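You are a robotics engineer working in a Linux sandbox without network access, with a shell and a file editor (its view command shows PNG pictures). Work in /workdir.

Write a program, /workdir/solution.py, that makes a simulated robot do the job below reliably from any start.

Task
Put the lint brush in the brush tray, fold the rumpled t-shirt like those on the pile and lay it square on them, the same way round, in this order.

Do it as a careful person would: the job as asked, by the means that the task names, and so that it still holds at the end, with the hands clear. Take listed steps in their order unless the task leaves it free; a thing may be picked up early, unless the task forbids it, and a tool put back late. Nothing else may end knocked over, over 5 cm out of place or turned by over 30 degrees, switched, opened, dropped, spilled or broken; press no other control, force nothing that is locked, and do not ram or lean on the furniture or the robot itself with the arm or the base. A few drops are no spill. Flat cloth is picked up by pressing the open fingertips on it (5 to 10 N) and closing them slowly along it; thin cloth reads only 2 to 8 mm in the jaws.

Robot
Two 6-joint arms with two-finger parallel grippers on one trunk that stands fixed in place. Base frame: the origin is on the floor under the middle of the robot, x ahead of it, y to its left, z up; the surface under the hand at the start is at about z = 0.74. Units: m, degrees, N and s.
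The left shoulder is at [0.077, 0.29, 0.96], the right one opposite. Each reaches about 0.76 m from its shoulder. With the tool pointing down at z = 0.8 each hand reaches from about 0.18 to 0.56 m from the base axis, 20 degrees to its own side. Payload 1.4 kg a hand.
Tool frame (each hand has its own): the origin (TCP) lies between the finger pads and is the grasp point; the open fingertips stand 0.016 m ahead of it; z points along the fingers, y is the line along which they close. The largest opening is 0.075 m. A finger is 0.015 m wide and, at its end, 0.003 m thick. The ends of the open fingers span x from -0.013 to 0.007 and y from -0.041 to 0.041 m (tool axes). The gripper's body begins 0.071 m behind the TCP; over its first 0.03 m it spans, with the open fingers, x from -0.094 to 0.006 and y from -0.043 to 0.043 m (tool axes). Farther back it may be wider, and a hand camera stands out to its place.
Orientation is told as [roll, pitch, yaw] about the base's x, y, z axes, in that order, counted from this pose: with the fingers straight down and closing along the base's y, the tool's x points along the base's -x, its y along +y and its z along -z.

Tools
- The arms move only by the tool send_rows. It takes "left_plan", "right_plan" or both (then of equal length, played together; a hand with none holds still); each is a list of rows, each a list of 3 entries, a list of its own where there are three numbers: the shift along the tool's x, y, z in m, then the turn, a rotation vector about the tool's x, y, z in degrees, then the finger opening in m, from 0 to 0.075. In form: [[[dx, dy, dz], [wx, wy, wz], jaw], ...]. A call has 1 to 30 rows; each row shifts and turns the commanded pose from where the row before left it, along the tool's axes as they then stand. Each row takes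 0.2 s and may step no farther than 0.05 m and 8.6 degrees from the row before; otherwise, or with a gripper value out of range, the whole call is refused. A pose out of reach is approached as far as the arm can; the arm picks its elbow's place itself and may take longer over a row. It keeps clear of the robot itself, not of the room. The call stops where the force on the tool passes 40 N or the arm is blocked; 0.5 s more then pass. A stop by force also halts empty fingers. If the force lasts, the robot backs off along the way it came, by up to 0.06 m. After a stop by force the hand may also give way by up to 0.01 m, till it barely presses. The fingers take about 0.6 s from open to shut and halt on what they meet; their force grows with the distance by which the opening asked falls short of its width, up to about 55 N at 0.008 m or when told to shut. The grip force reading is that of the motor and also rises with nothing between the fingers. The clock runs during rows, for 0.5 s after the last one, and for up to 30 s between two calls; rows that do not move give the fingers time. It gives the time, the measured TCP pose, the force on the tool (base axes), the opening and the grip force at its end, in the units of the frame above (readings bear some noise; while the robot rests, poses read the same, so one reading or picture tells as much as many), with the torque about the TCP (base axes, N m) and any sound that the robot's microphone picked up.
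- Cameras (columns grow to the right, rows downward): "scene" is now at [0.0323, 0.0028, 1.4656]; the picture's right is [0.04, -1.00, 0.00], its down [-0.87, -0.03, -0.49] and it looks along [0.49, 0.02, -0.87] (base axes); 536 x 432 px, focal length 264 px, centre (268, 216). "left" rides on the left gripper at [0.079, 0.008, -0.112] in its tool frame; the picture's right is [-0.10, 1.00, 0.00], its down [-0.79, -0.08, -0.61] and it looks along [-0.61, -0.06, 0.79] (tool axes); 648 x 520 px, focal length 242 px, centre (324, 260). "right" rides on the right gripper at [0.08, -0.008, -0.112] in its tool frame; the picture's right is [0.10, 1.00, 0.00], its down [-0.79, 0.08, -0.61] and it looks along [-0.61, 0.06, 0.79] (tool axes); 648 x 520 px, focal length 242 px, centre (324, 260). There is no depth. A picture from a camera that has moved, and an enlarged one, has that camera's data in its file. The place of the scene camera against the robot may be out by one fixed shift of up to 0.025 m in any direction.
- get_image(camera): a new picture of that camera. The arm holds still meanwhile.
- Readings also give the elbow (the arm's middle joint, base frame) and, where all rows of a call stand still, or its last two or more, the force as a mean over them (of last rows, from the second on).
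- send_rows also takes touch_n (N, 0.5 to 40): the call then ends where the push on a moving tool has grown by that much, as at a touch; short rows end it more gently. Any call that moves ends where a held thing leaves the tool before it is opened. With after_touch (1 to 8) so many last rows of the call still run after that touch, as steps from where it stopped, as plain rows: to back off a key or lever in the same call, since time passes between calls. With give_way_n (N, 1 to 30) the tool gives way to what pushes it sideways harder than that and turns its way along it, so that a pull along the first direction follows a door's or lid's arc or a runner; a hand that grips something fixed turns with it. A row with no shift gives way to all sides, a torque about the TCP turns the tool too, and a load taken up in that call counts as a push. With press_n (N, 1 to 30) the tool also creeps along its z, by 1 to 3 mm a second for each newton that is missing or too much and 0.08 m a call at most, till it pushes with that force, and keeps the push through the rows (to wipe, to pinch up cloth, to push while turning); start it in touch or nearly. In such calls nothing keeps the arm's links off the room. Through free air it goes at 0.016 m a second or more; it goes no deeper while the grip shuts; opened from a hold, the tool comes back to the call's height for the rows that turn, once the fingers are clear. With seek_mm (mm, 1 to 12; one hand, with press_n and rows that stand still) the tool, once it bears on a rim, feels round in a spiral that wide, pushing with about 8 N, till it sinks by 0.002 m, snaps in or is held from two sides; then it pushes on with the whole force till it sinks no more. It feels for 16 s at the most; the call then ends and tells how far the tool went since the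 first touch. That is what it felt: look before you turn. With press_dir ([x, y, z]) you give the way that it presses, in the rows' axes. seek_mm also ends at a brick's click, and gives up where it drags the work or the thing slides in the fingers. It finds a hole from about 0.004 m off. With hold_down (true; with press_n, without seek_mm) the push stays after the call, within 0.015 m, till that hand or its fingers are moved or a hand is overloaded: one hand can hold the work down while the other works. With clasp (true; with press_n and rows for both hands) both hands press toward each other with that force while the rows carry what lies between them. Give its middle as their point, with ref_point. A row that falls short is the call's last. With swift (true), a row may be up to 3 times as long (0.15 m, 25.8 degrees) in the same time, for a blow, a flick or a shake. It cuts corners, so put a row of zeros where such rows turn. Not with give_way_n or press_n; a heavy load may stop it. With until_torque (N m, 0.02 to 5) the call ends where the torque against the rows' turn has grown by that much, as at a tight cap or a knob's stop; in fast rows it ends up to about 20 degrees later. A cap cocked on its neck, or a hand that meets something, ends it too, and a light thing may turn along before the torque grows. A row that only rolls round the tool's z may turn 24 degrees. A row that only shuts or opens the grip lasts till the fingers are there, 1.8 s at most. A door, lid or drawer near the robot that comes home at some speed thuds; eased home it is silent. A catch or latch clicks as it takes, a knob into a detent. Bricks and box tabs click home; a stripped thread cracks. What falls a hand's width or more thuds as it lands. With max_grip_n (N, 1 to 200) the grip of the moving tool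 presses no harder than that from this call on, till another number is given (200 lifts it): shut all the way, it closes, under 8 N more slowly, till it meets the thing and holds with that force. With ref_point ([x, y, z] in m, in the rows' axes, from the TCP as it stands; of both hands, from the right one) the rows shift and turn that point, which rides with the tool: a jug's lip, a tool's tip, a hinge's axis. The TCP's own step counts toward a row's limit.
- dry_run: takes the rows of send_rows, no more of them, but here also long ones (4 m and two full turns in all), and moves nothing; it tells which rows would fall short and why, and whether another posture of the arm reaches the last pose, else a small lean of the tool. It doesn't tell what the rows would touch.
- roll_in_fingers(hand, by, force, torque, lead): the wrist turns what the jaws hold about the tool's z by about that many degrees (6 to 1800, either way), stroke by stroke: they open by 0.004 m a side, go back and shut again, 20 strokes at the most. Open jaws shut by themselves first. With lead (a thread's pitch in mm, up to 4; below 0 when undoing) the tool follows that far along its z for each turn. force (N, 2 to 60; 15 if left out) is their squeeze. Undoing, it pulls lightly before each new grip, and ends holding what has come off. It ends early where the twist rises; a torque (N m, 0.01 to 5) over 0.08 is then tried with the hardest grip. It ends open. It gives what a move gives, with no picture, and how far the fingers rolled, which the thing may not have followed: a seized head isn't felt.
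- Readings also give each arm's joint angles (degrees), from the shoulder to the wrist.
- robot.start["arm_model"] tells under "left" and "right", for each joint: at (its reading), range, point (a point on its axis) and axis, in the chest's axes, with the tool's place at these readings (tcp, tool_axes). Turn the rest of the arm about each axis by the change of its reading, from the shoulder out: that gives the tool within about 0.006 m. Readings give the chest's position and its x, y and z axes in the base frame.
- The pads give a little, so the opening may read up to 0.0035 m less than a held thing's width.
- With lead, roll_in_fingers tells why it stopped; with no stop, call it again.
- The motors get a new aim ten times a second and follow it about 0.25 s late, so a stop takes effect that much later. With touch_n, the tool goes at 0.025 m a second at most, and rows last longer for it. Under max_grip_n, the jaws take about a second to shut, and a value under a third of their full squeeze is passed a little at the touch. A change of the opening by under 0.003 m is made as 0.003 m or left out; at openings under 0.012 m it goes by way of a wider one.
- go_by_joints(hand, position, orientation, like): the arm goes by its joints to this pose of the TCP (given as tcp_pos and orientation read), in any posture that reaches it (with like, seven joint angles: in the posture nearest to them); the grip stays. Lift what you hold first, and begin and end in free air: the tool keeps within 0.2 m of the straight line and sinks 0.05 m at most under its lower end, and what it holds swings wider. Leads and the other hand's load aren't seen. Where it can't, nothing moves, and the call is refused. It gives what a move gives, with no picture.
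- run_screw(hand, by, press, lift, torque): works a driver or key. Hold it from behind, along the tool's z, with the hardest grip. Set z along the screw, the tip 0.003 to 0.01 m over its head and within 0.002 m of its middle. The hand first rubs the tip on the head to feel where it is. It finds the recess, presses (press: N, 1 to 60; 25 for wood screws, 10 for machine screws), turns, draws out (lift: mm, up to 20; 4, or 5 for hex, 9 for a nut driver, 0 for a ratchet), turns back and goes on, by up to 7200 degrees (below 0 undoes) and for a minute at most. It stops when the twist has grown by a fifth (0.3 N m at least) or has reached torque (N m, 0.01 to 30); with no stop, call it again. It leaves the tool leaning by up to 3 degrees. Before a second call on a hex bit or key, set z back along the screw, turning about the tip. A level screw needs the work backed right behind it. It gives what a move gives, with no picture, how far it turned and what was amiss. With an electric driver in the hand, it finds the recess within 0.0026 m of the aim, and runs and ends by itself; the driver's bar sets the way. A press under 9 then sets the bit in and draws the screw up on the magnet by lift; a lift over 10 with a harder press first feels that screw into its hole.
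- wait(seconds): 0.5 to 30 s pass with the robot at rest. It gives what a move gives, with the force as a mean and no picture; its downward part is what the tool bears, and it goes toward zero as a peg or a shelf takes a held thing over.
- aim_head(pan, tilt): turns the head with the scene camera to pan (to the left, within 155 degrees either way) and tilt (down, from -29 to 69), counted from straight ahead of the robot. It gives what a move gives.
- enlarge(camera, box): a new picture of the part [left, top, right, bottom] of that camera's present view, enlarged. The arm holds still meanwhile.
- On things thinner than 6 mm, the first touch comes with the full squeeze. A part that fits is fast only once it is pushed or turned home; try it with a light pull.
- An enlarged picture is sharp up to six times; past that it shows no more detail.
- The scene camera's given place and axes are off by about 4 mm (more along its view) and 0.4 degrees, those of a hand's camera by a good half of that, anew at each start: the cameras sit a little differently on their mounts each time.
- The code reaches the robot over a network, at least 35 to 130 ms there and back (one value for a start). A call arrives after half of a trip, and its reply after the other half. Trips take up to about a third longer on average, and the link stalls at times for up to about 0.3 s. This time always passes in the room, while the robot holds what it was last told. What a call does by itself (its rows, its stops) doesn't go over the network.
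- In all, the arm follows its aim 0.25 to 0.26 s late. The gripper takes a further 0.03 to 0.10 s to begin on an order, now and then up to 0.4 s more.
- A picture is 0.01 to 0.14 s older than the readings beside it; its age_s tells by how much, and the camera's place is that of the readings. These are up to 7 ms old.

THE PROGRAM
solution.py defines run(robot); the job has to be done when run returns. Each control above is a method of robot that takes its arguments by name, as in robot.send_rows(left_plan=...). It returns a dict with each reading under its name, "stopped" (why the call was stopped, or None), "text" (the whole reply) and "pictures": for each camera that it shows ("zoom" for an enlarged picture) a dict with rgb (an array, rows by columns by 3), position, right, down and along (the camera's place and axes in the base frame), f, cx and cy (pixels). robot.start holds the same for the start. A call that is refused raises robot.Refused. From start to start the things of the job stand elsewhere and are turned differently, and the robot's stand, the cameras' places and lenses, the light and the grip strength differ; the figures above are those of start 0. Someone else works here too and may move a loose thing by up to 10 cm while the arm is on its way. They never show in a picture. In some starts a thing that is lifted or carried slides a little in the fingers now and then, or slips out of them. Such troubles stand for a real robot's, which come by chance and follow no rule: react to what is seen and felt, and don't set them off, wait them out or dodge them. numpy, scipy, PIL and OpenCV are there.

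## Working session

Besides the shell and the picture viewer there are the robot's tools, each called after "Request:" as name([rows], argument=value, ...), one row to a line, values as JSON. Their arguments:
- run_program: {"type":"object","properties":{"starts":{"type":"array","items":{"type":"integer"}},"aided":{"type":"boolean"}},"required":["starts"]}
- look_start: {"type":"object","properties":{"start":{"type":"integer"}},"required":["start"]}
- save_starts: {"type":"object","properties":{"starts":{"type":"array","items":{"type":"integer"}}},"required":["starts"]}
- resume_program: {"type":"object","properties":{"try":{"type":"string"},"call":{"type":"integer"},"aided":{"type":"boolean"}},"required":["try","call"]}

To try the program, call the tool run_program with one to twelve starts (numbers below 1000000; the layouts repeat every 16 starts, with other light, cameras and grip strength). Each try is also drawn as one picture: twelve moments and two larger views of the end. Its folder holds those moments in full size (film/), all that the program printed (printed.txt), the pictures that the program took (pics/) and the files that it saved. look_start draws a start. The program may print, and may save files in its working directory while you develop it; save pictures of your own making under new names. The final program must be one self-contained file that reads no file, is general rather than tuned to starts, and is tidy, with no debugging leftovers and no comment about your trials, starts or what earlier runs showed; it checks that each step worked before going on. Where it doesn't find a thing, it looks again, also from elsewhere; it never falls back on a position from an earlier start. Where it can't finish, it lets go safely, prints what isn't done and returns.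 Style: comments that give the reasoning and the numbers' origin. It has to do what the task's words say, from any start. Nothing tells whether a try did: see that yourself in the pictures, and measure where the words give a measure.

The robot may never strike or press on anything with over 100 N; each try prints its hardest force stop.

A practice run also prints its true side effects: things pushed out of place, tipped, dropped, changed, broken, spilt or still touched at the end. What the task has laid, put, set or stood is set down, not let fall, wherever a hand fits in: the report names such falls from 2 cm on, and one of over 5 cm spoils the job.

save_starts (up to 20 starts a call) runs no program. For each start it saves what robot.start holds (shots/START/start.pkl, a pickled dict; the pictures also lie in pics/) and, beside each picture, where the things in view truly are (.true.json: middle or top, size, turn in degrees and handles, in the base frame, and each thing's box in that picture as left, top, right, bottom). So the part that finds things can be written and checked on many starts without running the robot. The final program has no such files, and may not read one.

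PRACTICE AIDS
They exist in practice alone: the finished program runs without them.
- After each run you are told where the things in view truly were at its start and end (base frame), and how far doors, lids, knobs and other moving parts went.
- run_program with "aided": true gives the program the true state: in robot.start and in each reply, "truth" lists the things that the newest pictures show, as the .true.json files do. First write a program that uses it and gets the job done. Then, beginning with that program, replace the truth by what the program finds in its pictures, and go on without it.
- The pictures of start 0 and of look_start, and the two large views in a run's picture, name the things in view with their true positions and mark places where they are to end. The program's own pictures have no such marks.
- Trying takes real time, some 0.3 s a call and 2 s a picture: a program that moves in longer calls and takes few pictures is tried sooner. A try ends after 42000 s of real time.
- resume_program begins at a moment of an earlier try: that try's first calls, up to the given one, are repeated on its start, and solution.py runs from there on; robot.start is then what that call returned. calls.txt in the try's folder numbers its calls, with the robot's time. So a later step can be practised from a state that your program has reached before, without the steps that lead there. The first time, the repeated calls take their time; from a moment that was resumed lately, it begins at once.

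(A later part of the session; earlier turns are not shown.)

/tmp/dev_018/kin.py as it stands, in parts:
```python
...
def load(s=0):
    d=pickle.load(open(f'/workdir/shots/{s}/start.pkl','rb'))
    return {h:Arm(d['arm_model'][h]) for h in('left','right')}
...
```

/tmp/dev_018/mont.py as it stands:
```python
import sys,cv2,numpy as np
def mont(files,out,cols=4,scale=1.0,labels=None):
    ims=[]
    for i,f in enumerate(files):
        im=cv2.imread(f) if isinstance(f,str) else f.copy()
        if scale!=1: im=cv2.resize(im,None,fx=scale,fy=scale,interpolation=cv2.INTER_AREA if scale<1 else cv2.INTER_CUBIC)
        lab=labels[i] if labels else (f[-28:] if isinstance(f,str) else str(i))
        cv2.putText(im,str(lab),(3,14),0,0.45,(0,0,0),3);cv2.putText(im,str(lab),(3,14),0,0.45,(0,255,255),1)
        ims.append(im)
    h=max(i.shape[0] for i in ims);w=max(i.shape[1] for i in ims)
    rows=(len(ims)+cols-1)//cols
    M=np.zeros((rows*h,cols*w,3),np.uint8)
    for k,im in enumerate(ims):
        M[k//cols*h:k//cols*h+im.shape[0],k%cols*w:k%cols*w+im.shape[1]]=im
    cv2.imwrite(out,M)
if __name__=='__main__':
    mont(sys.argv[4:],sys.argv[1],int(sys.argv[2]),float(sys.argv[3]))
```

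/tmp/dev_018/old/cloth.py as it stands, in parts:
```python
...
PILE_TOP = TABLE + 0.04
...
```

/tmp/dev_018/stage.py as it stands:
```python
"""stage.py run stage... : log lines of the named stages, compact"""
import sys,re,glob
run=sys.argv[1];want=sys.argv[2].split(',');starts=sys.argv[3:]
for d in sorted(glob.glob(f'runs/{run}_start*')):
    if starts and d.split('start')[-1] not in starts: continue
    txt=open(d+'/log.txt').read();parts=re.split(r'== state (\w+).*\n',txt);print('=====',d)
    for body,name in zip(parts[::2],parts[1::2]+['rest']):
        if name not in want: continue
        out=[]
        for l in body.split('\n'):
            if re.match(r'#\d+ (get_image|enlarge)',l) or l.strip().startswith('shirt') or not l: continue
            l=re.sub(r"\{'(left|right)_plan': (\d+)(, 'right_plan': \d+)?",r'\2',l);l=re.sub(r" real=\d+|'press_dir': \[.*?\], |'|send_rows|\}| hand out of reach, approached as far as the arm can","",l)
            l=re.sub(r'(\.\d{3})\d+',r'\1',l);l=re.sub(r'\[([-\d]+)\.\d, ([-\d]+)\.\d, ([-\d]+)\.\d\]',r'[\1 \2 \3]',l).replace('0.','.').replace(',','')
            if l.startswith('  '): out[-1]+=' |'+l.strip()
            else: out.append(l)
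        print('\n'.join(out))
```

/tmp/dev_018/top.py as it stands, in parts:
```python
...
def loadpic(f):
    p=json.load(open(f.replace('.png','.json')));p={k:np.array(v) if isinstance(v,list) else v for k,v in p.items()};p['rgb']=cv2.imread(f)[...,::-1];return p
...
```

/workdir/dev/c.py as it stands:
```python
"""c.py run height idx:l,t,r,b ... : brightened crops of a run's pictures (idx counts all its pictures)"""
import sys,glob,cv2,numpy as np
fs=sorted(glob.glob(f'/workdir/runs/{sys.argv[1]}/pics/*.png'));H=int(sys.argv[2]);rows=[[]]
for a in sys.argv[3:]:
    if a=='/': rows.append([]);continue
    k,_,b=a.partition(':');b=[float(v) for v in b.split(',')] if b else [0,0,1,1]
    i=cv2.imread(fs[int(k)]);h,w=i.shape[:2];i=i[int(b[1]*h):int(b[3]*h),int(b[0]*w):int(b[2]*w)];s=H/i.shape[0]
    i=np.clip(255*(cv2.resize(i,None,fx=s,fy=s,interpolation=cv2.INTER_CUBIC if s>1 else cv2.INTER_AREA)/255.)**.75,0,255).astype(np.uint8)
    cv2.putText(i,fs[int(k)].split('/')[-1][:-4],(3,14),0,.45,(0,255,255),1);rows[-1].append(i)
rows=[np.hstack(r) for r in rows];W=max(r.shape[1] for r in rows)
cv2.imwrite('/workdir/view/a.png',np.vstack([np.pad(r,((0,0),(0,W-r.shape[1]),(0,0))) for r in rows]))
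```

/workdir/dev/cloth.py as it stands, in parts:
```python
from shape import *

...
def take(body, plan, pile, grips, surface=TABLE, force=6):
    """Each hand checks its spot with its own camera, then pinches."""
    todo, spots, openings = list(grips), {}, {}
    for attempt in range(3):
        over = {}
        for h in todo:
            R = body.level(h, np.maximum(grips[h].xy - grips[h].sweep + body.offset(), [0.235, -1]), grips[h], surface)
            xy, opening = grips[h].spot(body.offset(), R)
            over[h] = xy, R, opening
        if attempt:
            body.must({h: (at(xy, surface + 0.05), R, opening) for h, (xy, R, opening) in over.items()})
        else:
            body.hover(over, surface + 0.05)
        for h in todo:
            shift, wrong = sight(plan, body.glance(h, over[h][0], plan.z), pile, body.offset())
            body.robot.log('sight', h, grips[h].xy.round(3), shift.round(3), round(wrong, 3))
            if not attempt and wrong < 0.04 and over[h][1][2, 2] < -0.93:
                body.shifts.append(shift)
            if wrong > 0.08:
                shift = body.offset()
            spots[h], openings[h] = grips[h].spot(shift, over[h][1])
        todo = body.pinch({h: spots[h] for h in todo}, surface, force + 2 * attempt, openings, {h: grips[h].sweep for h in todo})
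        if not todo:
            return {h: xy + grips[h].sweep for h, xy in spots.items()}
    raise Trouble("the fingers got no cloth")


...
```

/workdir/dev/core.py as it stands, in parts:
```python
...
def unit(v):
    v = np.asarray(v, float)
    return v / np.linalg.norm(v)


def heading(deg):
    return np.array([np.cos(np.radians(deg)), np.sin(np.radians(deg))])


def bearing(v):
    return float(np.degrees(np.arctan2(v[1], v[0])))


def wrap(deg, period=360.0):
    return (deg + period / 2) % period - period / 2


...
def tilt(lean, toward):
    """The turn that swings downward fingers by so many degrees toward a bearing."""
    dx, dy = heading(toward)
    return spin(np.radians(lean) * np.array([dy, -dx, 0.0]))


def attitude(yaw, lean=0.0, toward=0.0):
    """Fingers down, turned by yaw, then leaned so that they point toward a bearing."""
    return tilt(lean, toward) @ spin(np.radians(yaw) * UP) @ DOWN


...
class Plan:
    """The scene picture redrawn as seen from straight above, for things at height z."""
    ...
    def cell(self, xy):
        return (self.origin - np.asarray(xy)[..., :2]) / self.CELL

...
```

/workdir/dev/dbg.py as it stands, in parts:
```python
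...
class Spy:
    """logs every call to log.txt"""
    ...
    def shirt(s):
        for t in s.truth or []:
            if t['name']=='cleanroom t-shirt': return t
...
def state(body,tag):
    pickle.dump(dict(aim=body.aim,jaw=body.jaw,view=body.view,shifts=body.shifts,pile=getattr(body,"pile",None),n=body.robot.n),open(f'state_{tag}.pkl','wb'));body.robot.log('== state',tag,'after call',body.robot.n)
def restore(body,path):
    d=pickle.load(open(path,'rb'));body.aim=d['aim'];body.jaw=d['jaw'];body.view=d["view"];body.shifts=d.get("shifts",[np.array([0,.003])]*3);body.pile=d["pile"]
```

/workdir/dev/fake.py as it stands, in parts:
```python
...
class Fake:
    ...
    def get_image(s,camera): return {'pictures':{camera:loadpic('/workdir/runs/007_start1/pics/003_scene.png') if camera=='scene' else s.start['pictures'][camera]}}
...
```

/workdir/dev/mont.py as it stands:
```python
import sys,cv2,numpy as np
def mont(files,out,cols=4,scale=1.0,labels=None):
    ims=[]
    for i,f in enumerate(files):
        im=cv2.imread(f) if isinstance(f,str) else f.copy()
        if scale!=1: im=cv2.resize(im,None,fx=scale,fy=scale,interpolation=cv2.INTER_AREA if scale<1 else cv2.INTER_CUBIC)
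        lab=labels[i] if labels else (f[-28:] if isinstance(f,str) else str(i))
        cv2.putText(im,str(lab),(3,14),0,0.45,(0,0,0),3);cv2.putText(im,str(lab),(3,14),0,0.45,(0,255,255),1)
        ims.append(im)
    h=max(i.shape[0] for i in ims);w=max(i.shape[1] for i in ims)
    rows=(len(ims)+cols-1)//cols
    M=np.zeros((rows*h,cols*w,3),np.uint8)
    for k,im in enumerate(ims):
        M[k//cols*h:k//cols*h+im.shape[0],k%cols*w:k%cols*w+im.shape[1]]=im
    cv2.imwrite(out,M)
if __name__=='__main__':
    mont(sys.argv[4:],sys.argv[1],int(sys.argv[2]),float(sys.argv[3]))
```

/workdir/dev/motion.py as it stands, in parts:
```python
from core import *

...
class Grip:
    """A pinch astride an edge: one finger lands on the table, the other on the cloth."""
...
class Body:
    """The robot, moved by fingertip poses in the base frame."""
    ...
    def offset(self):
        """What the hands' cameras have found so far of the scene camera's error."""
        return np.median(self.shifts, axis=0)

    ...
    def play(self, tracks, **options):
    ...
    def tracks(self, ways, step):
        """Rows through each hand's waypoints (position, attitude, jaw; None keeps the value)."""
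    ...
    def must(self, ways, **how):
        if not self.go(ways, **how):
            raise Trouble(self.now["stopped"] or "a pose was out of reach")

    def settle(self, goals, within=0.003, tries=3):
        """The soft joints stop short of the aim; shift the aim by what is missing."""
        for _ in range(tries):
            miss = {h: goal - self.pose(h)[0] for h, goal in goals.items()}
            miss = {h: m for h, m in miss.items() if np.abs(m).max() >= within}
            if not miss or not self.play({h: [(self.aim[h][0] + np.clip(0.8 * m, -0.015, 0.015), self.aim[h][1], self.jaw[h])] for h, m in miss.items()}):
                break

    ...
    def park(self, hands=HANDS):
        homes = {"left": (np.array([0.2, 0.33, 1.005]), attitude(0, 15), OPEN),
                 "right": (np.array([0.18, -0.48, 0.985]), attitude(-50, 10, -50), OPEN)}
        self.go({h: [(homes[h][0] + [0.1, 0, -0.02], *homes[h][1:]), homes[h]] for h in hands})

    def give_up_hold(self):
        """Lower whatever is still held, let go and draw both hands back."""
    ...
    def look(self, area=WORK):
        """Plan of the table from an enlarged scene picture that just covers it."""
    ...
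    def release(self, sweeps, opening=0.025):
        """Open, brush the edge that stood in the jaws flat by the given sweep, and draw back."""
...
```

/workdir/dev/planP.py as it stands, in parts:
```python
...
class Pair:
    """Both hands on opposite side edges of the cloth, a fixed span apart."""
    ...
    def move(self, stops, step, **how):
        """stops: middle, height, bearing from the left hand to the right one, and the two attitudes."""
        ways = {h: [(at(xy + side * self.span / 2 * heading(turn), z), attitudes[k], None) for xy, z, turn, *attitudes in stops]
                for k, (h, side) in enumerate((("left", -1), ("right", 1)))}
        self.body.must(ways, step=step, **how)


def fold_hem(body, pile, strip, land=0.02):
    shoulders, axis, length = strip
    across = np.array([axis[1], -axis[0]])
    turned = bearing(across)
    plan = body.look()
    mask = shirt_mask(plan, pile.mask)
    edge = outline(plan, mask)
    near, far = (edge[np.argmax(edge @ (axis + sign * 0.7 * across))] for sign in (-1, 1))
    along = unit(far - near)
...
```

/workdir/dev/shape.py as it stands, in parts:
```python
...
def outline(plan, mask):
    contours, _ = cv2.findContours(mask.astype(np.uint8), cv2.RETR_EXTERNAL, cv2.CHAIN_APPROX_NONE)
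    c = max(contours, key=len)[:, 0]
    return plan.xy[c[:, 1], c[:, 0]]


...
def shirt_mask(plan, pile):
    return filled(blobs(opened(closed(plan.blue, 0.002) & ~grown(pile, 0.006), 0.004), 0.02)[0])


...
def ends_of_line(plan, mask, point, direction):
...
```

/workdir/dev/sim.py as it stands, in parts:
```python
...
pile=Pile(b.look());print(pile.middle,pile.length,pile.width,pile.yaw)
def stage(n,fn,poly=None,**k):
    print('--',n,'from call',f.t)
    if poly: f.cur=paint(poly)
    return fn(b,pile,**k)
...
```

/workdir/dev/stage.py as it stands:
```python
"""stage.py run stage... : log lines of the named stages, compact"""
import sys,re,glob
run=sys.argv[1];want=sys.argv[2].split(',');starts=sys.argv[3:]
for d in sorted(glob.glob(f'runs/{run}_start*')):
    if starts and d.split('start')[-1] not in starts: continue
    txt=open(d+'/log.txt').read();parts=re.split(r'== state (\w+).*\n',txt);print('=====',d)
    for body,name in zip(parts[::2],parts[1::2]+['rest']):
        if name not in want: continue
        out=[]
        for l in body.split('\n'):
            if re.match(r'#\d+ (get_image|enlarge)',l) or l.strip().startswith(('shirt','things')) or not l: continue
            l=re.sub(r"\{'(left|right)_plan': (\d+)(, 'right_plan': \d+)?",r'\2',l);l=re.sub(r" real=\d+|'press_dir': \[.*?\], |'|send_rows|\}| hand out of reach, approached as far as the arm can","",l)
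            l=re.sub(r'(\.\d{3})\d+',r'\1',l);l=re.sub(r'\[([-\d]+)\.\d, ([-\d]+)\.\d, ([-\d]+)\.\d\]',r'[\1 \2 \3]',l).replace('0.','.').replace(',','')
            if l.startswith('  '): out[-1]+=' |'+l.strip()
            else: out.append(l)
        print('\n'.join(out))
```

View /workdir/view/a.png

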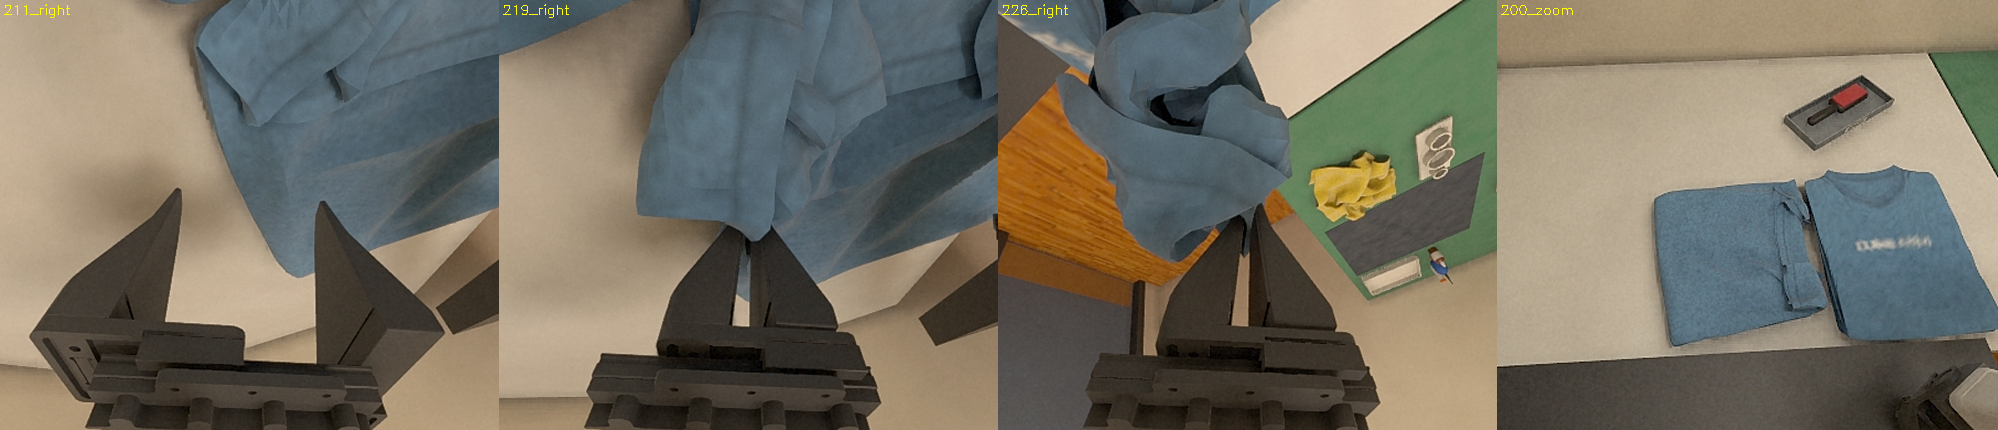

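```bash
cd /workdir; python3 - <<'E'
p='dev/planP.py';s=open(p).read()
a=s.index("def fold_hem")
s=s[:a]+'''def fold_hem(body, pile, strip, land=0.03, drag=0.055):
    shoulders, axis, length = strip
    across = np.array([axis[1], -axis[0]])
    turned = bearing(across)
    plan = body.look()
    mask = shirt_mask(plan, pile.mask)
    edge = outline(plan, mask)
    near, far = (edge[np.argmax(edge @ (axis + sign * 0.7 * across))] for sign in (-1, 1))
    along = unit(far - near)
    inward = np.array([along[1], -along[0]])
    body.robot.log('hem', near, far)
    grips = {"left": Grip(near + 0.006 * inward, heading(-30), 60, 0.012, 0.046, dip=4),
             "right": Grip(far + 0.003 * inward, heading(bearing(along) + 192), np.clip(bearing(along) - 78, -82, -76), 0.012, 0.048, dip=1)}
    before = body.robot.shirt()
    spots = take(body, plan, pile, grips)
    body.robot.log('spots', spots, body.touch)
    pair = Pair(body, np.linalg.norm(grips["right"].xy - grips["left"].xy) - 0.006)
    base = shoulders + body.offset() + drag * axis
    fold = (length + land - 0.012) / 2

    def go(stops, step):
        pair.move([(base + up * axis, TABLE + z, turned, tilt(left[1], -110) @ attitude(left[0]), tilt(right[1], 60) @ attitude(right[0])) for up, z, left, right in stops], step)

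    go([(fold - drag, 0.12, (30, 0), (-50, 25)), (fold + 0.03, 0.26, (0, 5), (-10, 25)), (fold + 0.08, 0.345, (-10, 10), (5, 30)), (fold + 0.105, 0.23, (-10, 10), (5, 40))], [0.035, 0.035, 0.025, 0.025])
    body.look()
    if before:
        moved = np.array(body.robot.shirt()['neck'][:2]) - before['neck'][:2]
        body.robot.log('dragged', moved)
        base = base - drag * axis + moved
    go([(fold + 0.05, 0.255, (-10, 12), (5, 30)), (fold - 0.04, 0.255, (-10, 15), (5, 20)), (fold - 0.17, 0.16, (-10, 20), (5, 10)), (land + 0.06, 0.07, (-10, 25), (5, 5)), (land + 0.005, 0.045, (-10, 25), (5, 5))], [0.03, 0.03, 0.03, 0.03, 0.02])
    goals = {h: body.aim[h][0] for h in HANDS}
    body.settle(goals, tries=2)
    body.look()
    for h in HANDS:
        body.robot.get_image(camera=h)
    body.play(body.tracks({h: [(body.aim[h][0] - at(0.005 * axis, 0.025), None, None)] for h in HANDS}, 0.013))
    body.release({h: -0.022 * axis for h in HANDS})
    body.park()
    body.look((0.18, 0.6, -0.3, 0.2))
    return base - body.offset(), axis, length


def stack(body, pile, strip, below=0.04):
    shoulders = strip[0]
    plan = body.look()
    plan = Plan(plan.pic, TABLE + 0.01, plan.area)
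    mask = shirt_mask(plan, pile.mask)
    edge, axis = outline(plan, mask), strip[1]
    across = np.array([axis[1], -axis[0]])
    sides = ends_of_line(plan, mask, shoulders + below * axis, across)
    turned = bearing(across)
    top = ends_of_line(plan, mask, shoulders + 0.102 * across, axis)[0]
    body.robot.log('packet', round(turned, 1), 'size', np.ptp(edge @ axis).round(3), np.ptp(edge @ across).round(3), sides, shoulders, top)
    grips = {"left": Grip(sides[0], heading(turned + 2), turned - 88, 0.016, 0.06, dip=6), "right": Grip(top, axis, turned, 0.03, 0.075, dip=10, sweep=0.003)}
    spots = take(body, plan, pile, {"left": grips["left"]}, force=8)
    body.must({"left": (None, tilt(48, -105) @ attitude(-60), None)})
    spots.update(take(body, plan, pile, {"right": grips["right"]}, force=8))
    body.robot.log('spots', spots, body.touch)
    body.robot.get_image(camera='right')
    pair = Pair(body, (spots["right"] - spots["left"]) @ across + 0.004)
    mid = (spots["left"] + spots["right"]) / 2
    held = (grips["left"].xy + grips["right"].xy) / 2
    hang, over = (edge @ axis).max() - held @ axis, held @ axis - (edge @ axis).min()
    ahead = heading(wrap(pile.yaw, 180))
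    left = np.array([-ahead[1], ahead[0]])
    last = bearing(ahead) - 90
    end = pile.middle + body.offset() + (hang - over) / 2 * ahead - (held - shoulders) @ across * left
    start = end - (hang - 0.016) * ahead
    reach = 0.02 * left
    high = PILE_TOP + hang + 0.035
    body.robot.log('carry', pair.span, round(hang, 3), round(over, 3), start, end)

    def go(stops, step, **how):
        pair.move([(xy, z, turn, tilt(l[2], 0) @ tilt(l[1], -90) @ attitude(l[0]), tilt(r[2], 0) @ tilt(r[1], 90) @ attitude(r[0])) for xy, z, turn, l, r in stops], step, **how)

    go([(mid + 0.025 * axis, 0.85, turned, (-75, 58, 0), (0, 5, 0)), (mid + 0.09 * axis, 0.95, turned, (-70, 75, 0), (0, 0, 0))], 0.03)
    body.look()
    go([(mid + 0.14 * axis, 1.06, turned, (-60, 80, 0), (0, 0, 0)), (mid + 0.08 * axis, high, turned - 10, (-50, 80, 0), (-10, 10, 0))], 0.03)
    body.robot.get_image(camera="scene")
    go([(np.array([0.34, -0.26]), high, -50, (-40, 75, 0), (-50, 10, 10)), (end * [0, 1] + [0.28, 0], high, last, (-20, 70, 0), (-90, -10, 10)), (start, high, last, (-20, 75, 0), (-90, -20, 0))], 0.03, rest=2)
    body.robot.get_image(camera="scene")
    body.robot.get_image(camera="right")
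    go([(start, high - 0.035, last, (-20, 75, 0), (-90, -20, 0)), (start + 0.05 * ahead, high - 0.075, last, (-20, 72, 15), (-90, -5, 10)),
        (end - 0.06 * ahead + 0.7 * reach, PILE_TOP + 0.1, last, (-25, 55, 35), (-90, 0, 20)),
        (end - 0.01 * ahead + reach, PILE_TOP + 0.055, last, (-25, 52, 32), (-90, 0, 25)), (end + reach, PILE_TOP + 0.025, last, (-25, 52, 32), (-90, 0, 25))], 0.025)
    body.robot.get_image(camera="scene")
    body.release({"left": 0.018 * left}, opening=0.03)
    body.go({"left": (np.array([0.35, -0.08, 0.93]), attitude(-30), None)})
    body.look()
    body.must({"right": (body.aim["right"][0] - at(reach, 0), None, None)}, step=0.012)
    body.release({"right": 0.035 * ahead}, opening=0.03)
    body.go({"right": (np.array([0.35, -0.52, 0.96]), attitude(-80), None)})
    body.park()
'''
open(p,'w').write(s)
E
cat > /tmp/simP.py <<'E'
import sys;sys.path.insert(0,'/workdir/dev')
from sim import *
import planP
STRIP=[(.215,.435),(.5,.435),(.5,-.22),(.44,-.245),(.43,-.23),(.36,-.22),(.29,-.23),(.278,-.245),(.22,-.22)]
PLEAT=[(.22,.095),(.5,.08)]+STRIP[2:]
PACK=[(x,y+.055) for x,y in [(.215,.12),(.5,.12)]+STRIP[2:]]
s=stage('pleat',planP.pleat,STRIP);s=stage('hem',planP.fold_hem,PLEAT,strip=s);stage('stack',planP.stack,PACK,strip=s);print(f.now['clock'])
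E
python3 /tmp/simP.py
```

```text
[ 0.36881494 -0.389617  ] 0.3566902160644531 0.2831850891113281 0.8615261912345886
-- pleat from call 1
CLOSE call 7 0.012 right platform 3 [[0.51, -0.11, 0.79], [0.23, -0.18, 0.79]]
-- hem from call 9
CLOSE call 14 0.0 Lrail-Rcam 11 [[0.24, 0.15, 0.93], [0.49, 0.14, 0.92]]
CLOSE call 15 0.005 Lrail2-Rcam 14 [[0.25, 0.0, 0.91], [0.49, -0.01, 0.91]]
-- stack from call 20
103.0
```

```bash
cd /workdir; python3 - <<'E'
p='dev/planP.py';s=open(p).read()
s=s.replace("tilt(left[1], -110) @ attitude(left[0]), tilt(right[1], 60) @ attitude(right[0]))","tilt(left[1], -105) @ attitude(left[0]), tilt(right[1], 90) @ attitude(right[0]))")
s=s.replace("[(fold - drag, 0.12, (30, 0), (-50, 25)), (fold + 0.03, 0.26, (0, 5), (-10, 25)), (fold + 0.08, 0.345, (-10, 10), (5, 30)), (fold + 0.105, 0.23, (-10, 10), (5, 40))]","[(fold - drag, 0.12, (45, 10), (-60, 25)), (fold + 0.03, 0.26, (10, 15), (-15, 30)), (fold + 0.08, 0.345, (0, 15), (10, 35)), (fold + 0.105, 0.23, (0, 15), (10, 45))]")
s=s.replace("[(fold + 0.05, 0.255, (-10, 12), (5, 30)), (fold - 0.04, 0.255, (-10, 15), (5, 20)), (fold - 0.17, 0.16, (-10, 20), (5, 10)), (land + 0.06, 0.07, (-10, 25), (5, 5)), (land + 0.005, 0.045, (-10, 25), (5, 5))]","[(fold + 0.05, 0.255, (0, 15), (10, 35)), (fold - 0.04, 0.255, (0, 18), (10, 28)), (fold - 0.17, 0.16, (0, 20), (10, 22)), (land + 0.06, 0.07, (0, 22), (10, 18)), (land + 0.005, 0.045, (0, 22), (10, 15))]")
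open(p,'w').write(s)
E
python3 /tmp/simP.py; cat > solution.py <<'E'
import sys;sys.path.insert(0,'/workdir/dev')
from planP import *
import dbg,traceback
def run(robot):
    robot=dbg.Spy(robot);b=Body(robot);dbg.restore(b,'/workdir/runs/036_start0/state_pleat.pkl');pile=b.pile
    s=(np.array([ 0.37712429, -0.2266186 ]), np.array([-0.02198169,  0.99975837]),.663)
    try:
        s=fold_hem(b,pile,s);print(s);dbg.state(b,'packet')
        stack(b,pile,s);dbg.state(b,'done')
    except Exception as e: print(repr(e),traceback.format_exc().split('\n')[-6:-3]);b.give_up_hold()
    b.look();b.look((.16,.62,-.6,-.2))
E
```

```text
[ 0.36881494 -0.389617  ] 0.3566902160644531 0.2831850891113281 0.8615261912345886
-- pleat from call 1
CLOSE call 7 0.012 right platform 3 [[0.51, -0.11, 0.79], [0.23, -0.18, 0.79]]
-- hem from call 9
CLOSE call 18 0.012 left platform 1 [[0.25, -0.14, 0.77], [0.5, -0.15, 0.77]]
CLOSE call 19 0.012 left platform 0 [[0.25, -0.14, 0.77], [0.5, -0.15, 0.78]]
-- stack from call 21
104.8
```

Request:
resume_program(try="036_start0", call=143, aided=true)

```text
start 0: the program ran to its end; ended at 344 s after 57 calls; force stops 0; side effects: none; picture: runs/044_start0/film.png
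truly, at the start (base frame, m): lint brush middle [0.439, 0.333, 0.752], turned -24.0 degrees; brush tray top [0.726, -0.392, 0.744], turned -59.0 degrees; cleanroom t-shirt middle [0.451, -0.041, 0.754], its own corners (two of the hem, then the upper outer ends) [[0.212, 0.164, 0.742], [0.201, -0.19, 0.764], [0.577, -0.237, 0.743], [0.594, 0.231, 0.747]], the middle of its top edge [0.597, -0.049, 0.77], 44% lying open; folded cleanroom t-shirt middle [0.367, -0.396, 0.769], turned -89.0 degrees; folded cleanroom t-shirt middle [0.385, -0.403, 0.749], turned -91.0 degrees
truly, at the end (base frame, m): lint brush middle [0.739, -0.386, 0.756], turned -57.0 degrees; brush tray top [0.726, -0.392, 0.744], turned -59.0 degrees; cleanroom t-shirt middle [0.348, -0.402, 0.799], its own corners (two of the hem, then the upper outer ends) [[0.5, -0.317, 0.794], [0.534, -0.483, 0.793], [0.428, -0.46, 0.786], [0.269, -0.352, 0.799]], the middle of its top edge [0.418, -0.453, 0.814], 26% lying open; folded cleanroom t-shirt middle [0.367, -0.396, 0.769], turned -89.0 degrees; folded cleanroom t-shirt middle [0.385, -0.403, 0.749], turned -91.0 degrees
(array([ 0.38712429, -0.1436186 ]), array([-0.02198169,  0.99975837]), 0.663)
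```

```bash
cd /workdir; python3 dev/stage.py 044 packet,done,rest | cut -c1-200 | grep -E 'press_n|spots|dragged|packet|carry|sight|!!|STOP'; ls runs/044_start0/pics/*.png | xargs -n1 basename | tr '\n' ' ' ; python3 dev/c.py 044_start0 400 3:.1,.1,.8,.9 4:.25,.25,.8,.85 7:.05,.05,.95,.95 11:.15,.1,.85,.85 / 12:.3,.2,.75,.8 13:.3,.2,.75,.8 14:.6,.35,1,.8 16:.55,.3,1,.8 -1:.1,.05,.95,.95
```

```text
sight left [.255 .058] [-.007 -.012] .009
sight right [.506 .072] [-.001 -.003] .005
#8  10 press_n: 6 max_grip_n: 35 t=26.1 |l [.258 .034 .761] [-8 0 60] F [-1 1 9] w .004 g 34.6 |r [.513 .051 .761] [-2 40 -78] F [-4 -2 9] w .002 g 33.7
spots {left: array([.248 .046]) right: array([.505 .068]) {left: array([.260 .032 .745]) right: array([.510 .061 .749])
dragged [.01  .083]
packet 1.3 size .342 .351 (array([ .237 -.106]) array([ .564 -.099])) [ .387 -.143 ] [ .489 -.162]
sight left [ .253 -.106] [-.003 -.024] .03
#28  10 press_n: 8 max_grip_n: 35 t=293.0 |l [.258 -.138 .758] [9 -1 -86] F [-0 -2 10] w .005 g 31.9
sight right [ .489 -.132] [-.01 -.01] .024
#37  16 press_n: 8 max_grip_n: 35 t=309.0 |r [.484 -.131 .763] [13 -0 1] F [6 1 12] w .009 g 31.9
spots {left: array([ .250 -.130]) right: array([ .479 -.142]) {left: array([ .261 -.138  .742]) right: array([ .484 -.127   .748])
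carry .232 .284 .059 [ .205 -.385] [ .472  -.385]
175_zoom.png 177_left.png 178_right.png 187_zoom.png 192_zoom.png 193_left.png 194_right.png 198_zoom.png 199_zoom.png 201_left.png 209_right.png 217_right.png 219_zoom.png 221_scene.png 223_scene.png 224_right.png 226_scene.png 229_zoom.png 235_zoom.png 236_zoom.png 
```

View /workdir/view/a.png

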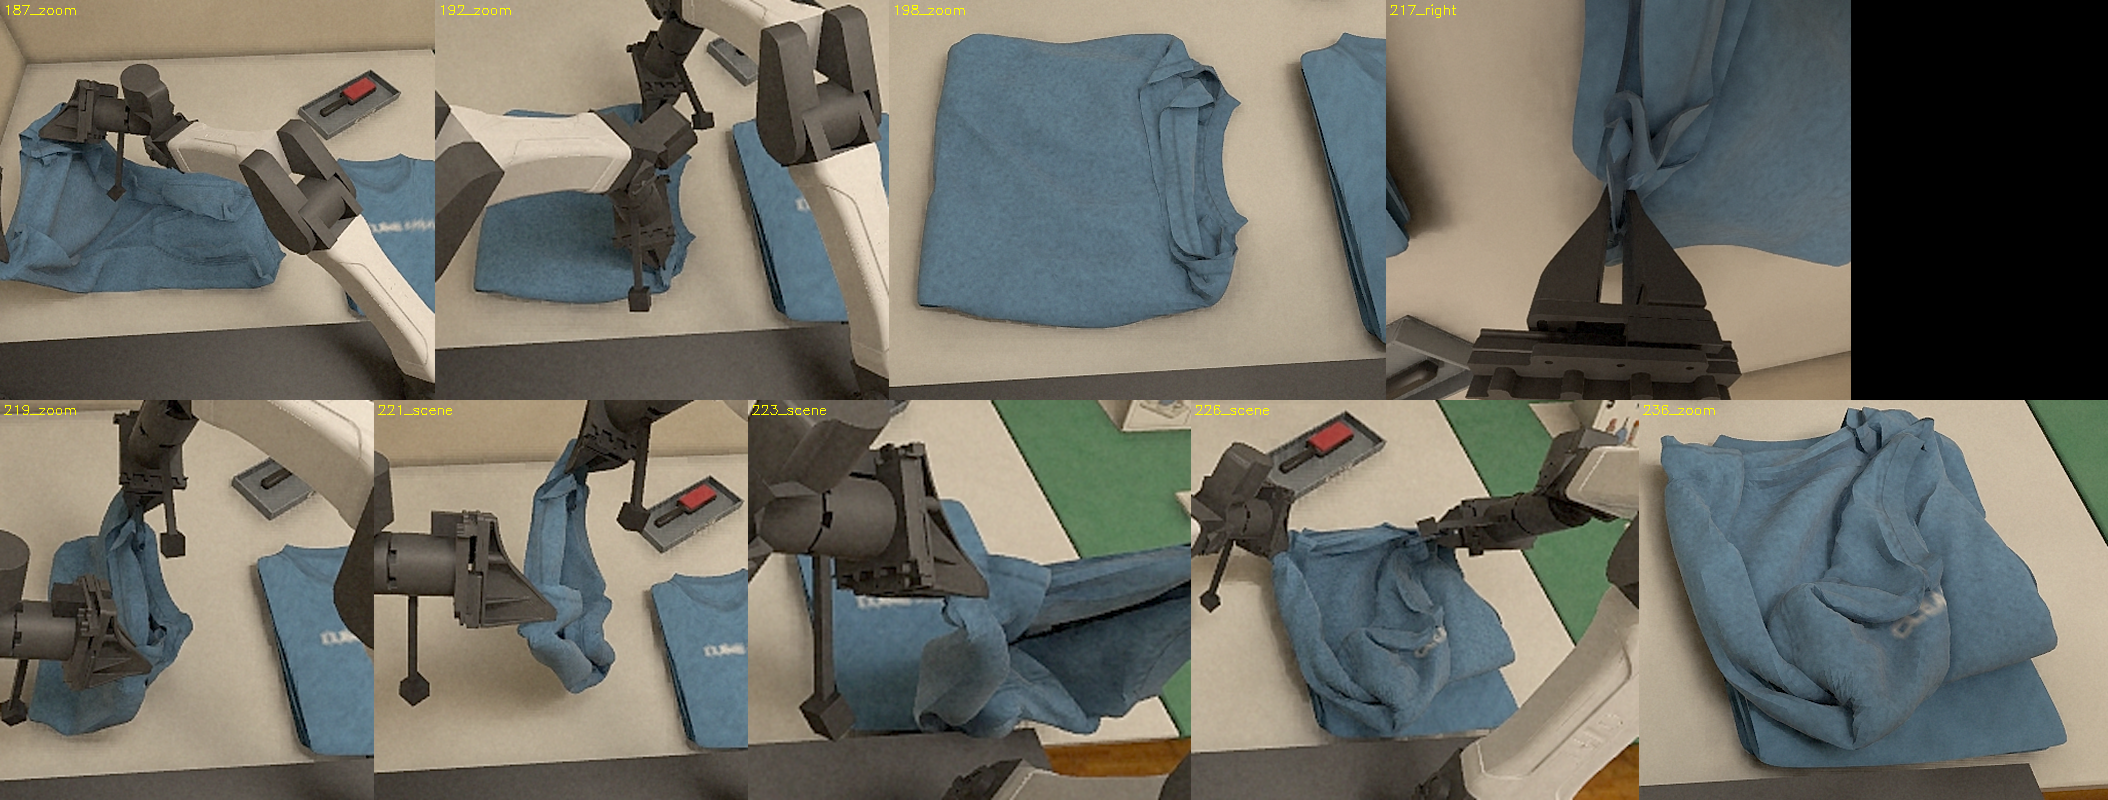

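```bash
cd /workdir; python3 dev/c.py 044_start0 430 3:.05,.25,.4,.8 5:.1,0,.9,.9 6:.1,0,.9,.9 9:.1,0,.9,.9
```

```text
(no output)
```

View /workdir/view/a.png

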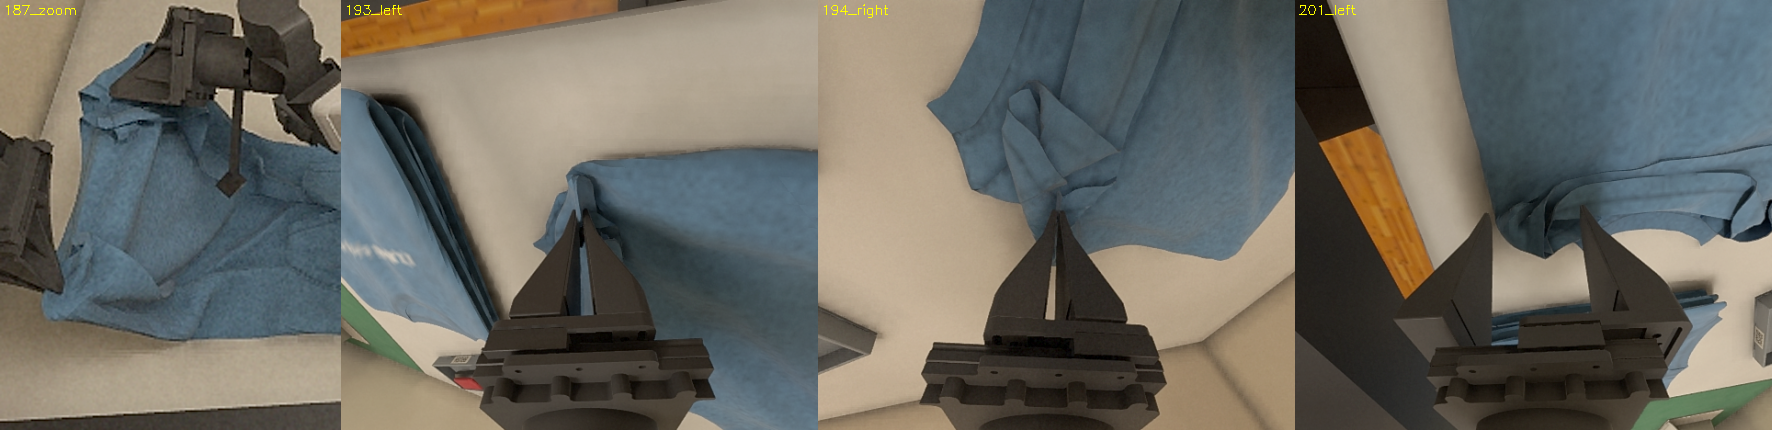

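```bash
cd /workdir; python3 - <<'E'
p='dev/planP.py';s=open(p).read()
s=s.replace('''Grip(near + 0.006 * inward, heading(-30), 60, 0.012, 0.046, dip=4)''','''Grip(ends_of_line(plan, mask, near + 0.02 * along, -inward)[1], inward, bearing(along) + 8, 0.008, 0.046, dip=3)''')
s=s.replace('''np.linalg.norm(grips["right"].xy - grips["left"].xy) - 0.006)''','''np.linalg.norm(body.touch["right"][:2] - body.touch["left"][:2]) + 0.006)''')
s=s.replace("(fold - drag, 0.12, (45, 10), (-60, 25)), (fold + 0.03, 0.26, (10, 15), (-15, 30))","(fold - drag, 0.12, (5, 10), (-60, 25)), (fold + 0.03, 0.26, (0, 15), (-15, 30))")
s=s.replace("    base = shoulders + body.offset() + drag * axis\n","    base = shoulders + body.offset() + drag * axis + 0.005 * across\n")
s=s.replace("base = base - drag * axis + moved","base = base + (moved @ axis - drag) * axis").replace("return base - body.offset(), axis, length","return shoulders + (moved if before else drag * axis), axis, length")
s=s.replace('''    grips = {"left": Grip(sides[0], heading(turned + 2), turned - 88, 0.016, 0.06, dip=6), "right"''','''    deep = max(0.02, (shoulders - sides[0]) @ across - 0.128 + 0.018)
    grips = {"left": Grip(sides[0], heading(turned + 2), turned - 88, deep, 0.068, dip=8, sweep=max(deep - 0.024, 0.002)), "right"''')
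s=s.replace("below=0.04):","below=0.045):")
s=s.replace("(-90, 0, 20)),\n","(-90, 0, 10)),\n").replace("(-90, 0, 25))","(-90, 0, 5))")
open(p,'w').write(s)
p='dev/cloth.py';s=open(p).read()
s=s.replace("            if wrong > 0.08:\n                shift = body.offset()\n","            if wrong > 0.08:\n                shift = body.offset()\n            if len(body.shifts) > 4:\n                shift = body.offset() + np.clip(shift - body.offset(), -0.008, 0.008)\n")
open(p,'w').write(s)
E
python3 /tmp/simP.py; python3 -c "
import pickle,sys;sys.path.insert(0,'dev')
import numpy as np
print(np.round(pickle.load(open('runs/044_start0/state_done.pkl','rb'))['shifts'],3).tolist())"
```

```text
[ 0.36881494 -0.389617  ] 0.3566902160644531 0.2831850891113281 0.8615261912345886
-- pleat from call 1
CLOSE call 7 0.012 right platform 3 [[0.51, -0.11, 0.79], [0.23, -0.18, 0.79]]
-- hem from call 9
-- stack from call 21
106.2
[[0.0, 0.0], [-0.004, -0.014], [0.009, -0.004], [-0.005, -0.006], [0.006, -0.003], [-0.006, -0.006], [0.006, -0.003], [-0.002, 0.003], [-0.007, -0.012], [-0.003, -0.024], [-0.01, -0.01]]
```

Request:
resume_program(try="036_start0", call=143, aided=true)

```text
start 0: the program ran to its end; ended at 343 s after 57 calls; force stops 0; side effects: none; picture: runs/045_start0/film.png
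truly, at the start (base frame, m): lint brush middle [0.439, 0.333, 0.752], turned -24.0 degrees; brush tray top [0.726, -0.392, 0.744], turned -59.0 degrees; cleanroom t-shirt middle [0.451, -0.041, 0.754], its own corners (two of the hem, then the upper outer ends) [[0.212, 0.164, 0.742], [0.201, -0.19, 0.764], [0.577, -0.237, 0.743], [0.594, 0.231, 0.747]], the middle of its top edge [0.597, -0.049, 0.77], 44% lying open; folded cleanroom t-shirt middle [0.367, -0.396, 0.769], turned -89.0 degrees; folded cleanroom t-shirt middle [0.385, -0.403, 0.749], turned -91.0 degrees
truly, at the end (base frame, m): lint brush middle [0.739, -0.386, 0.756], turned -57.0 degrees; brush tray top [0.726, -0.392, 0.744], turned -59.0 degrees; cleanroom t-shirt middle [0.355, -0.384, 0.795], its own corners (two of the hem, then the upper outer ends) [[0.52, -0.318, 0.783], [0.477, -0.511, 0.793], [0.431, -0.453, 0.798], [0.326, -0.403, 0.784]], the middle of its top edge [0.509, -0.401, 0.784], 27% lying open; folded cleanroom t-shirt middle [0.367, -0.396, 0.769], turned -89.0 degrees; folded cleanroom t-shirt middle [0.385, -0.403, 0.749], turned -91.0 degrees
(array([ 0.37212429, -0.1866186 ]), array([-0.02198169,  0.99975837]), 0.663)
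```

```bash
cd /workdir; python3 dev/stage.py 045 packet,done,rest | cut -c1-200 | grep -E 'press_n|spots|dragged|packet|carry|sight|!!|STOP'; python3 dev/c.py 045_start0 400 3:.05,.2,.5,.85 7:.05,.05,.95,.95 11:.15,.1,.85,.85 12:.3,.2,.75,.8 / 14:.6,.35,1,.8 16:.55,.3,1,.8  17:.55,.3,1,.8 -1:.1,.05,.95,.95
```

```text
sight left [.264 .064] [-.005 -.011] .009
sight right [.508 .07 ] [-.001 -.003] .006
#8  10 press_n: 6 max_grip_n: 35 t=259.7 |l [.276 .043 .760] [-5 6 8] F [-1 0 10] w .003 g 33.9 |r [.513 .049 .762] [-1 40 -77] F [-8 -3 10] w .002 g 34.2
spots {left: array([.265  .053]) right: array([.507  .066]) {left: array([.275  .042 .744]) right: array([.511 .059 .750  ])
dragged [-.005  .04 ]
packet 1.3 size .352 .316 (array([ .235 -.144]) array([ .550 -.137])) [ .372 -.186 ] [ .474 -.198]
sight left [ .261 -.143] [-.007 -.013] .023
#29  16 press_n: 8 max_grip_n: 35 t=294.6 |l [.261 -.160 .759] [11 -2 -87] F [0 0 10] w .006 g 45.1
sight right [ .474 -.168] [-.019 -.012] .044
#37  16 press_n: 8 max_grip_n: 35 t=308.6 |r [.463 -.179 .757] [10 0 1] F [-1 -1 11] w .006 g 33.9
spots {left: array([ .254 -.156]) right: array([ .462 -.180]) {left: array([ .264 -.161  .743]) right: array([ .463 -.176  .742])
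carry .211 .292 .06 [ .200 -.395 ] [ .476 -.395 ]
```

View /workdir/view/a.png

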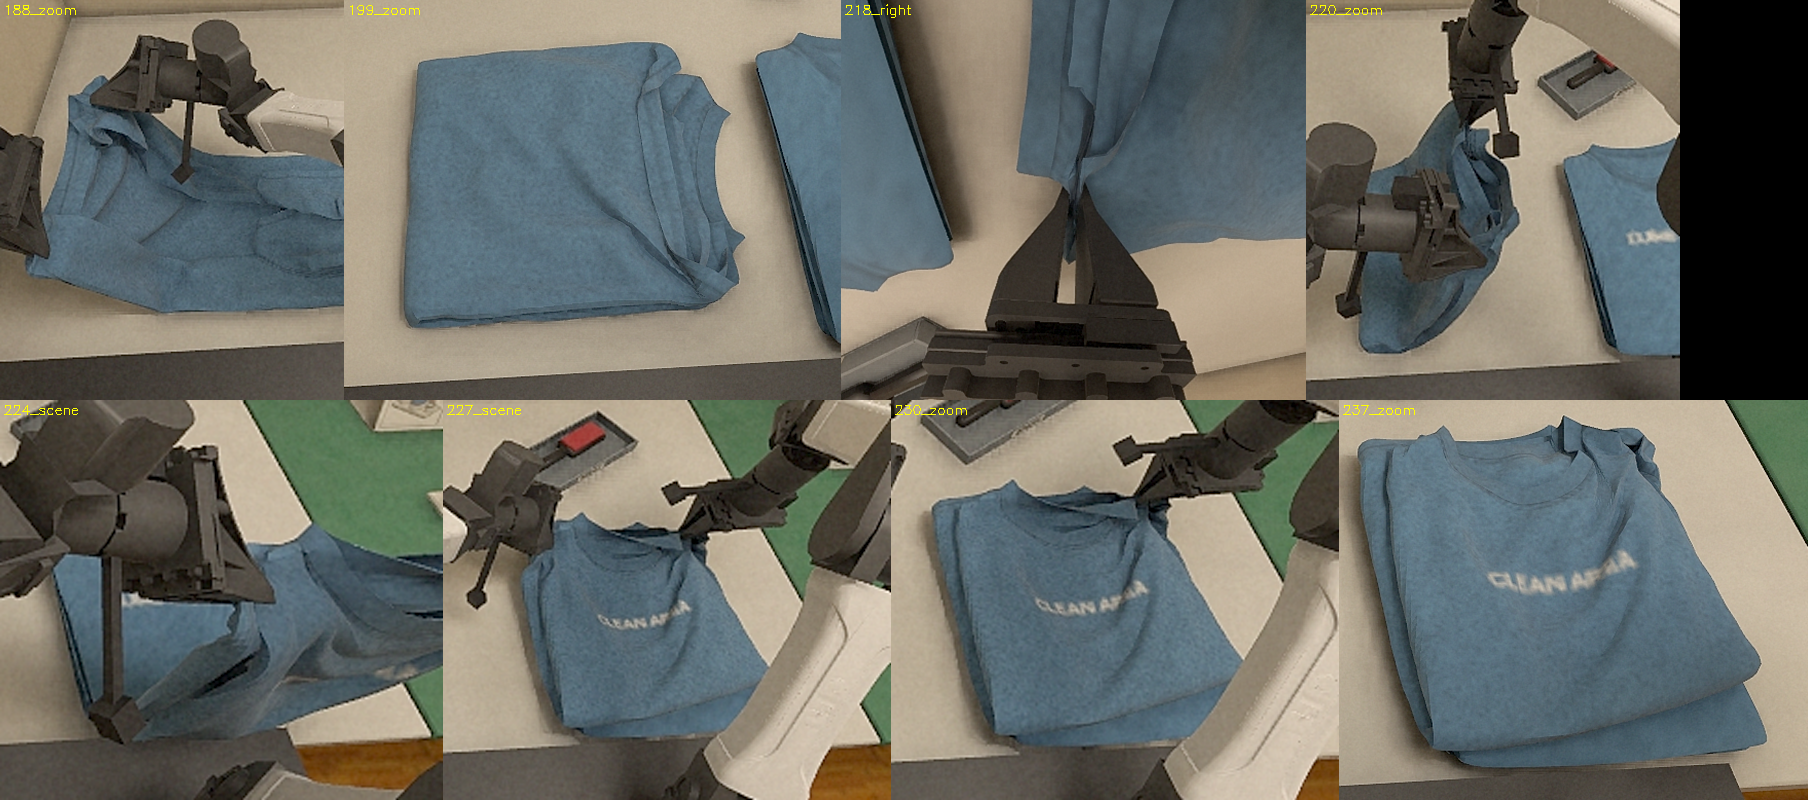

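```bash
cd /workdir; cat dev/top.py; cat > dev/fin.py <<'E'
"""fin.py cols res run_start... : top view of the last zoom with the true outline of the top pile shirt (yellow) and +-2.5 cm (thin)"""
import sys,glob,re,pickle
from top import *
from mont import mont
from core import *
cols,res=int(sys.argv[1]),float(sys.argv[2]);ims=[];lab=[]
for pat in sys.argv[3:]:
  pat,_,k=pat.partition(':')
  for d in sorted(glob.glob('/workdir/runs/'+pat),key=lambda d:(d.split('_start')[0],int(d.split('start')[-1]))):
    z=sorted(glob.glob(d+'/pics/*zoom.png'),key=lambda f:int(f.split('/')[-1].split('_')[0]));p=loadpic(z[int(k or -1)]);p['position']=p['position']+np.array([.004,.001,-.013])
    st=sorted(glob.glob(d+'/state_*.pkl'));pile=pickle.load(open(st[0],'rb'))['pile'] if st else None
    area=(.13,.62,-.6,-.19);Plan.CELL=res;pl=Plan(p,.792,area);im=np.clip(255*(pl.rgb[...,::-1]/255.)**.75,0,255).astype(np.uint8).copy()
    if pile is not None:
        a,b=heading(pile.yaw),heading(pile.yaw+90)
        for m,c in((0,(0,255,255)),(.025,(0,0,255)),(-.025,(0,0,255))):
            q=np.array([pl.cell(pile.middle+s*(pile.length/2+m)*a+t*(pile.width/2+m)*b)[::-1] for s,t in((1,1),(1,-1),(-1,-1),(-1,1))])
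            cv2.polylines(im,[np.round(q).astype(np.int32)],True,c,1)
    ims.append(im);lab.append(d.split('/')[-1])
mont(ims,'/workdir/view/a.png',cols,1,lab)
E
cd dev; python3 - <<'E'
import re
s=open('fin.py').read().replace("from core import *","from shape import *");open('fin.py','w').write(s)
E
python3 fin.py 2 .0008 045_start0 045_start0:3
```

```text
import sys,json,cv2,numpy as np
def loadpic(f):
    p=json.load(open(f.replace('.png','.json')));p={k:np.array(v) if isinstance(v,list) else v for k,v in p.items()};p['rgb']=cv2.imread(f)[...,::-1];return p
def proj(p,X):
    d=np.asarray(X)-p['position'];z=d@p['along']
    return np.stack([p['cx']+p['f']*(d@p['right'])/z,p['cy']+p['f']*(d@p['down'])/z],-1)
def ray(p,u,v,z=.74):
    d=p['along']+p['right']*(u-p['cx'])/p['f']+p['down']*(v-p['cy'])/p['f']
    return p['position']+d*(z-p['position'][2])/d[2]
def top(p,z=.745,res=.0015,xr=(.1,1.02),yr=(-.7,.6),grid=True,marks=()):
    xs=np.arange(xr[1],xr[0],-res);ys=np.arange(yr[1],yr[0],-res)
    X=np.stack(np.broadcast_arrays(xs[:,None],ys[None],z),-1);uv=proj(p,X).astype(np.float32)
    im=cv2.remap(np.ascontiguousarray(p['rgb'][...,::-1]),uv[...,0]-.5,uv[...,1]-.5,cv2.INTER_CUBIC)
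    if grid:
        for x in np.arange(np.ceil(xr[0]*10),xr[1]*10)/10:
            v=int((xr[1]-x)/res);cv2.putText(im,f'{x:.1f}',(0,v+4),0,.35,(0,0,255),1)
            for y in np.arange(np.ceil(yr[0]*10),yr[1]*10)/10: cv2.circle(im,(int((yr[1]-y)/res),v),1,(0,0,255),-1)
        for y in np.arange(np.ceil(yr[0]*10),yr[1]*10)/10: cv2.putText(im,f'{y:.1f}',(int((yr[1]-y)/res)-10,im.shape[0]-4),0,.35,(0,0,255),1)
    for m in marks: cv2.drawMarker(im,(int((yr[1]-m[1])/res),int((xr[1]-m[0])/res)),(0,255,0),0,8)
    return im
if __name__=='__main__':
    from mont import mont
    mont([top(loadpic(f),res=float(sys.argv[3])) for f in sys.argv[4:]],sys.argv[1],int(sys.argv[2]),1,[f[-30:] for f in sys.argv[4:]])
```

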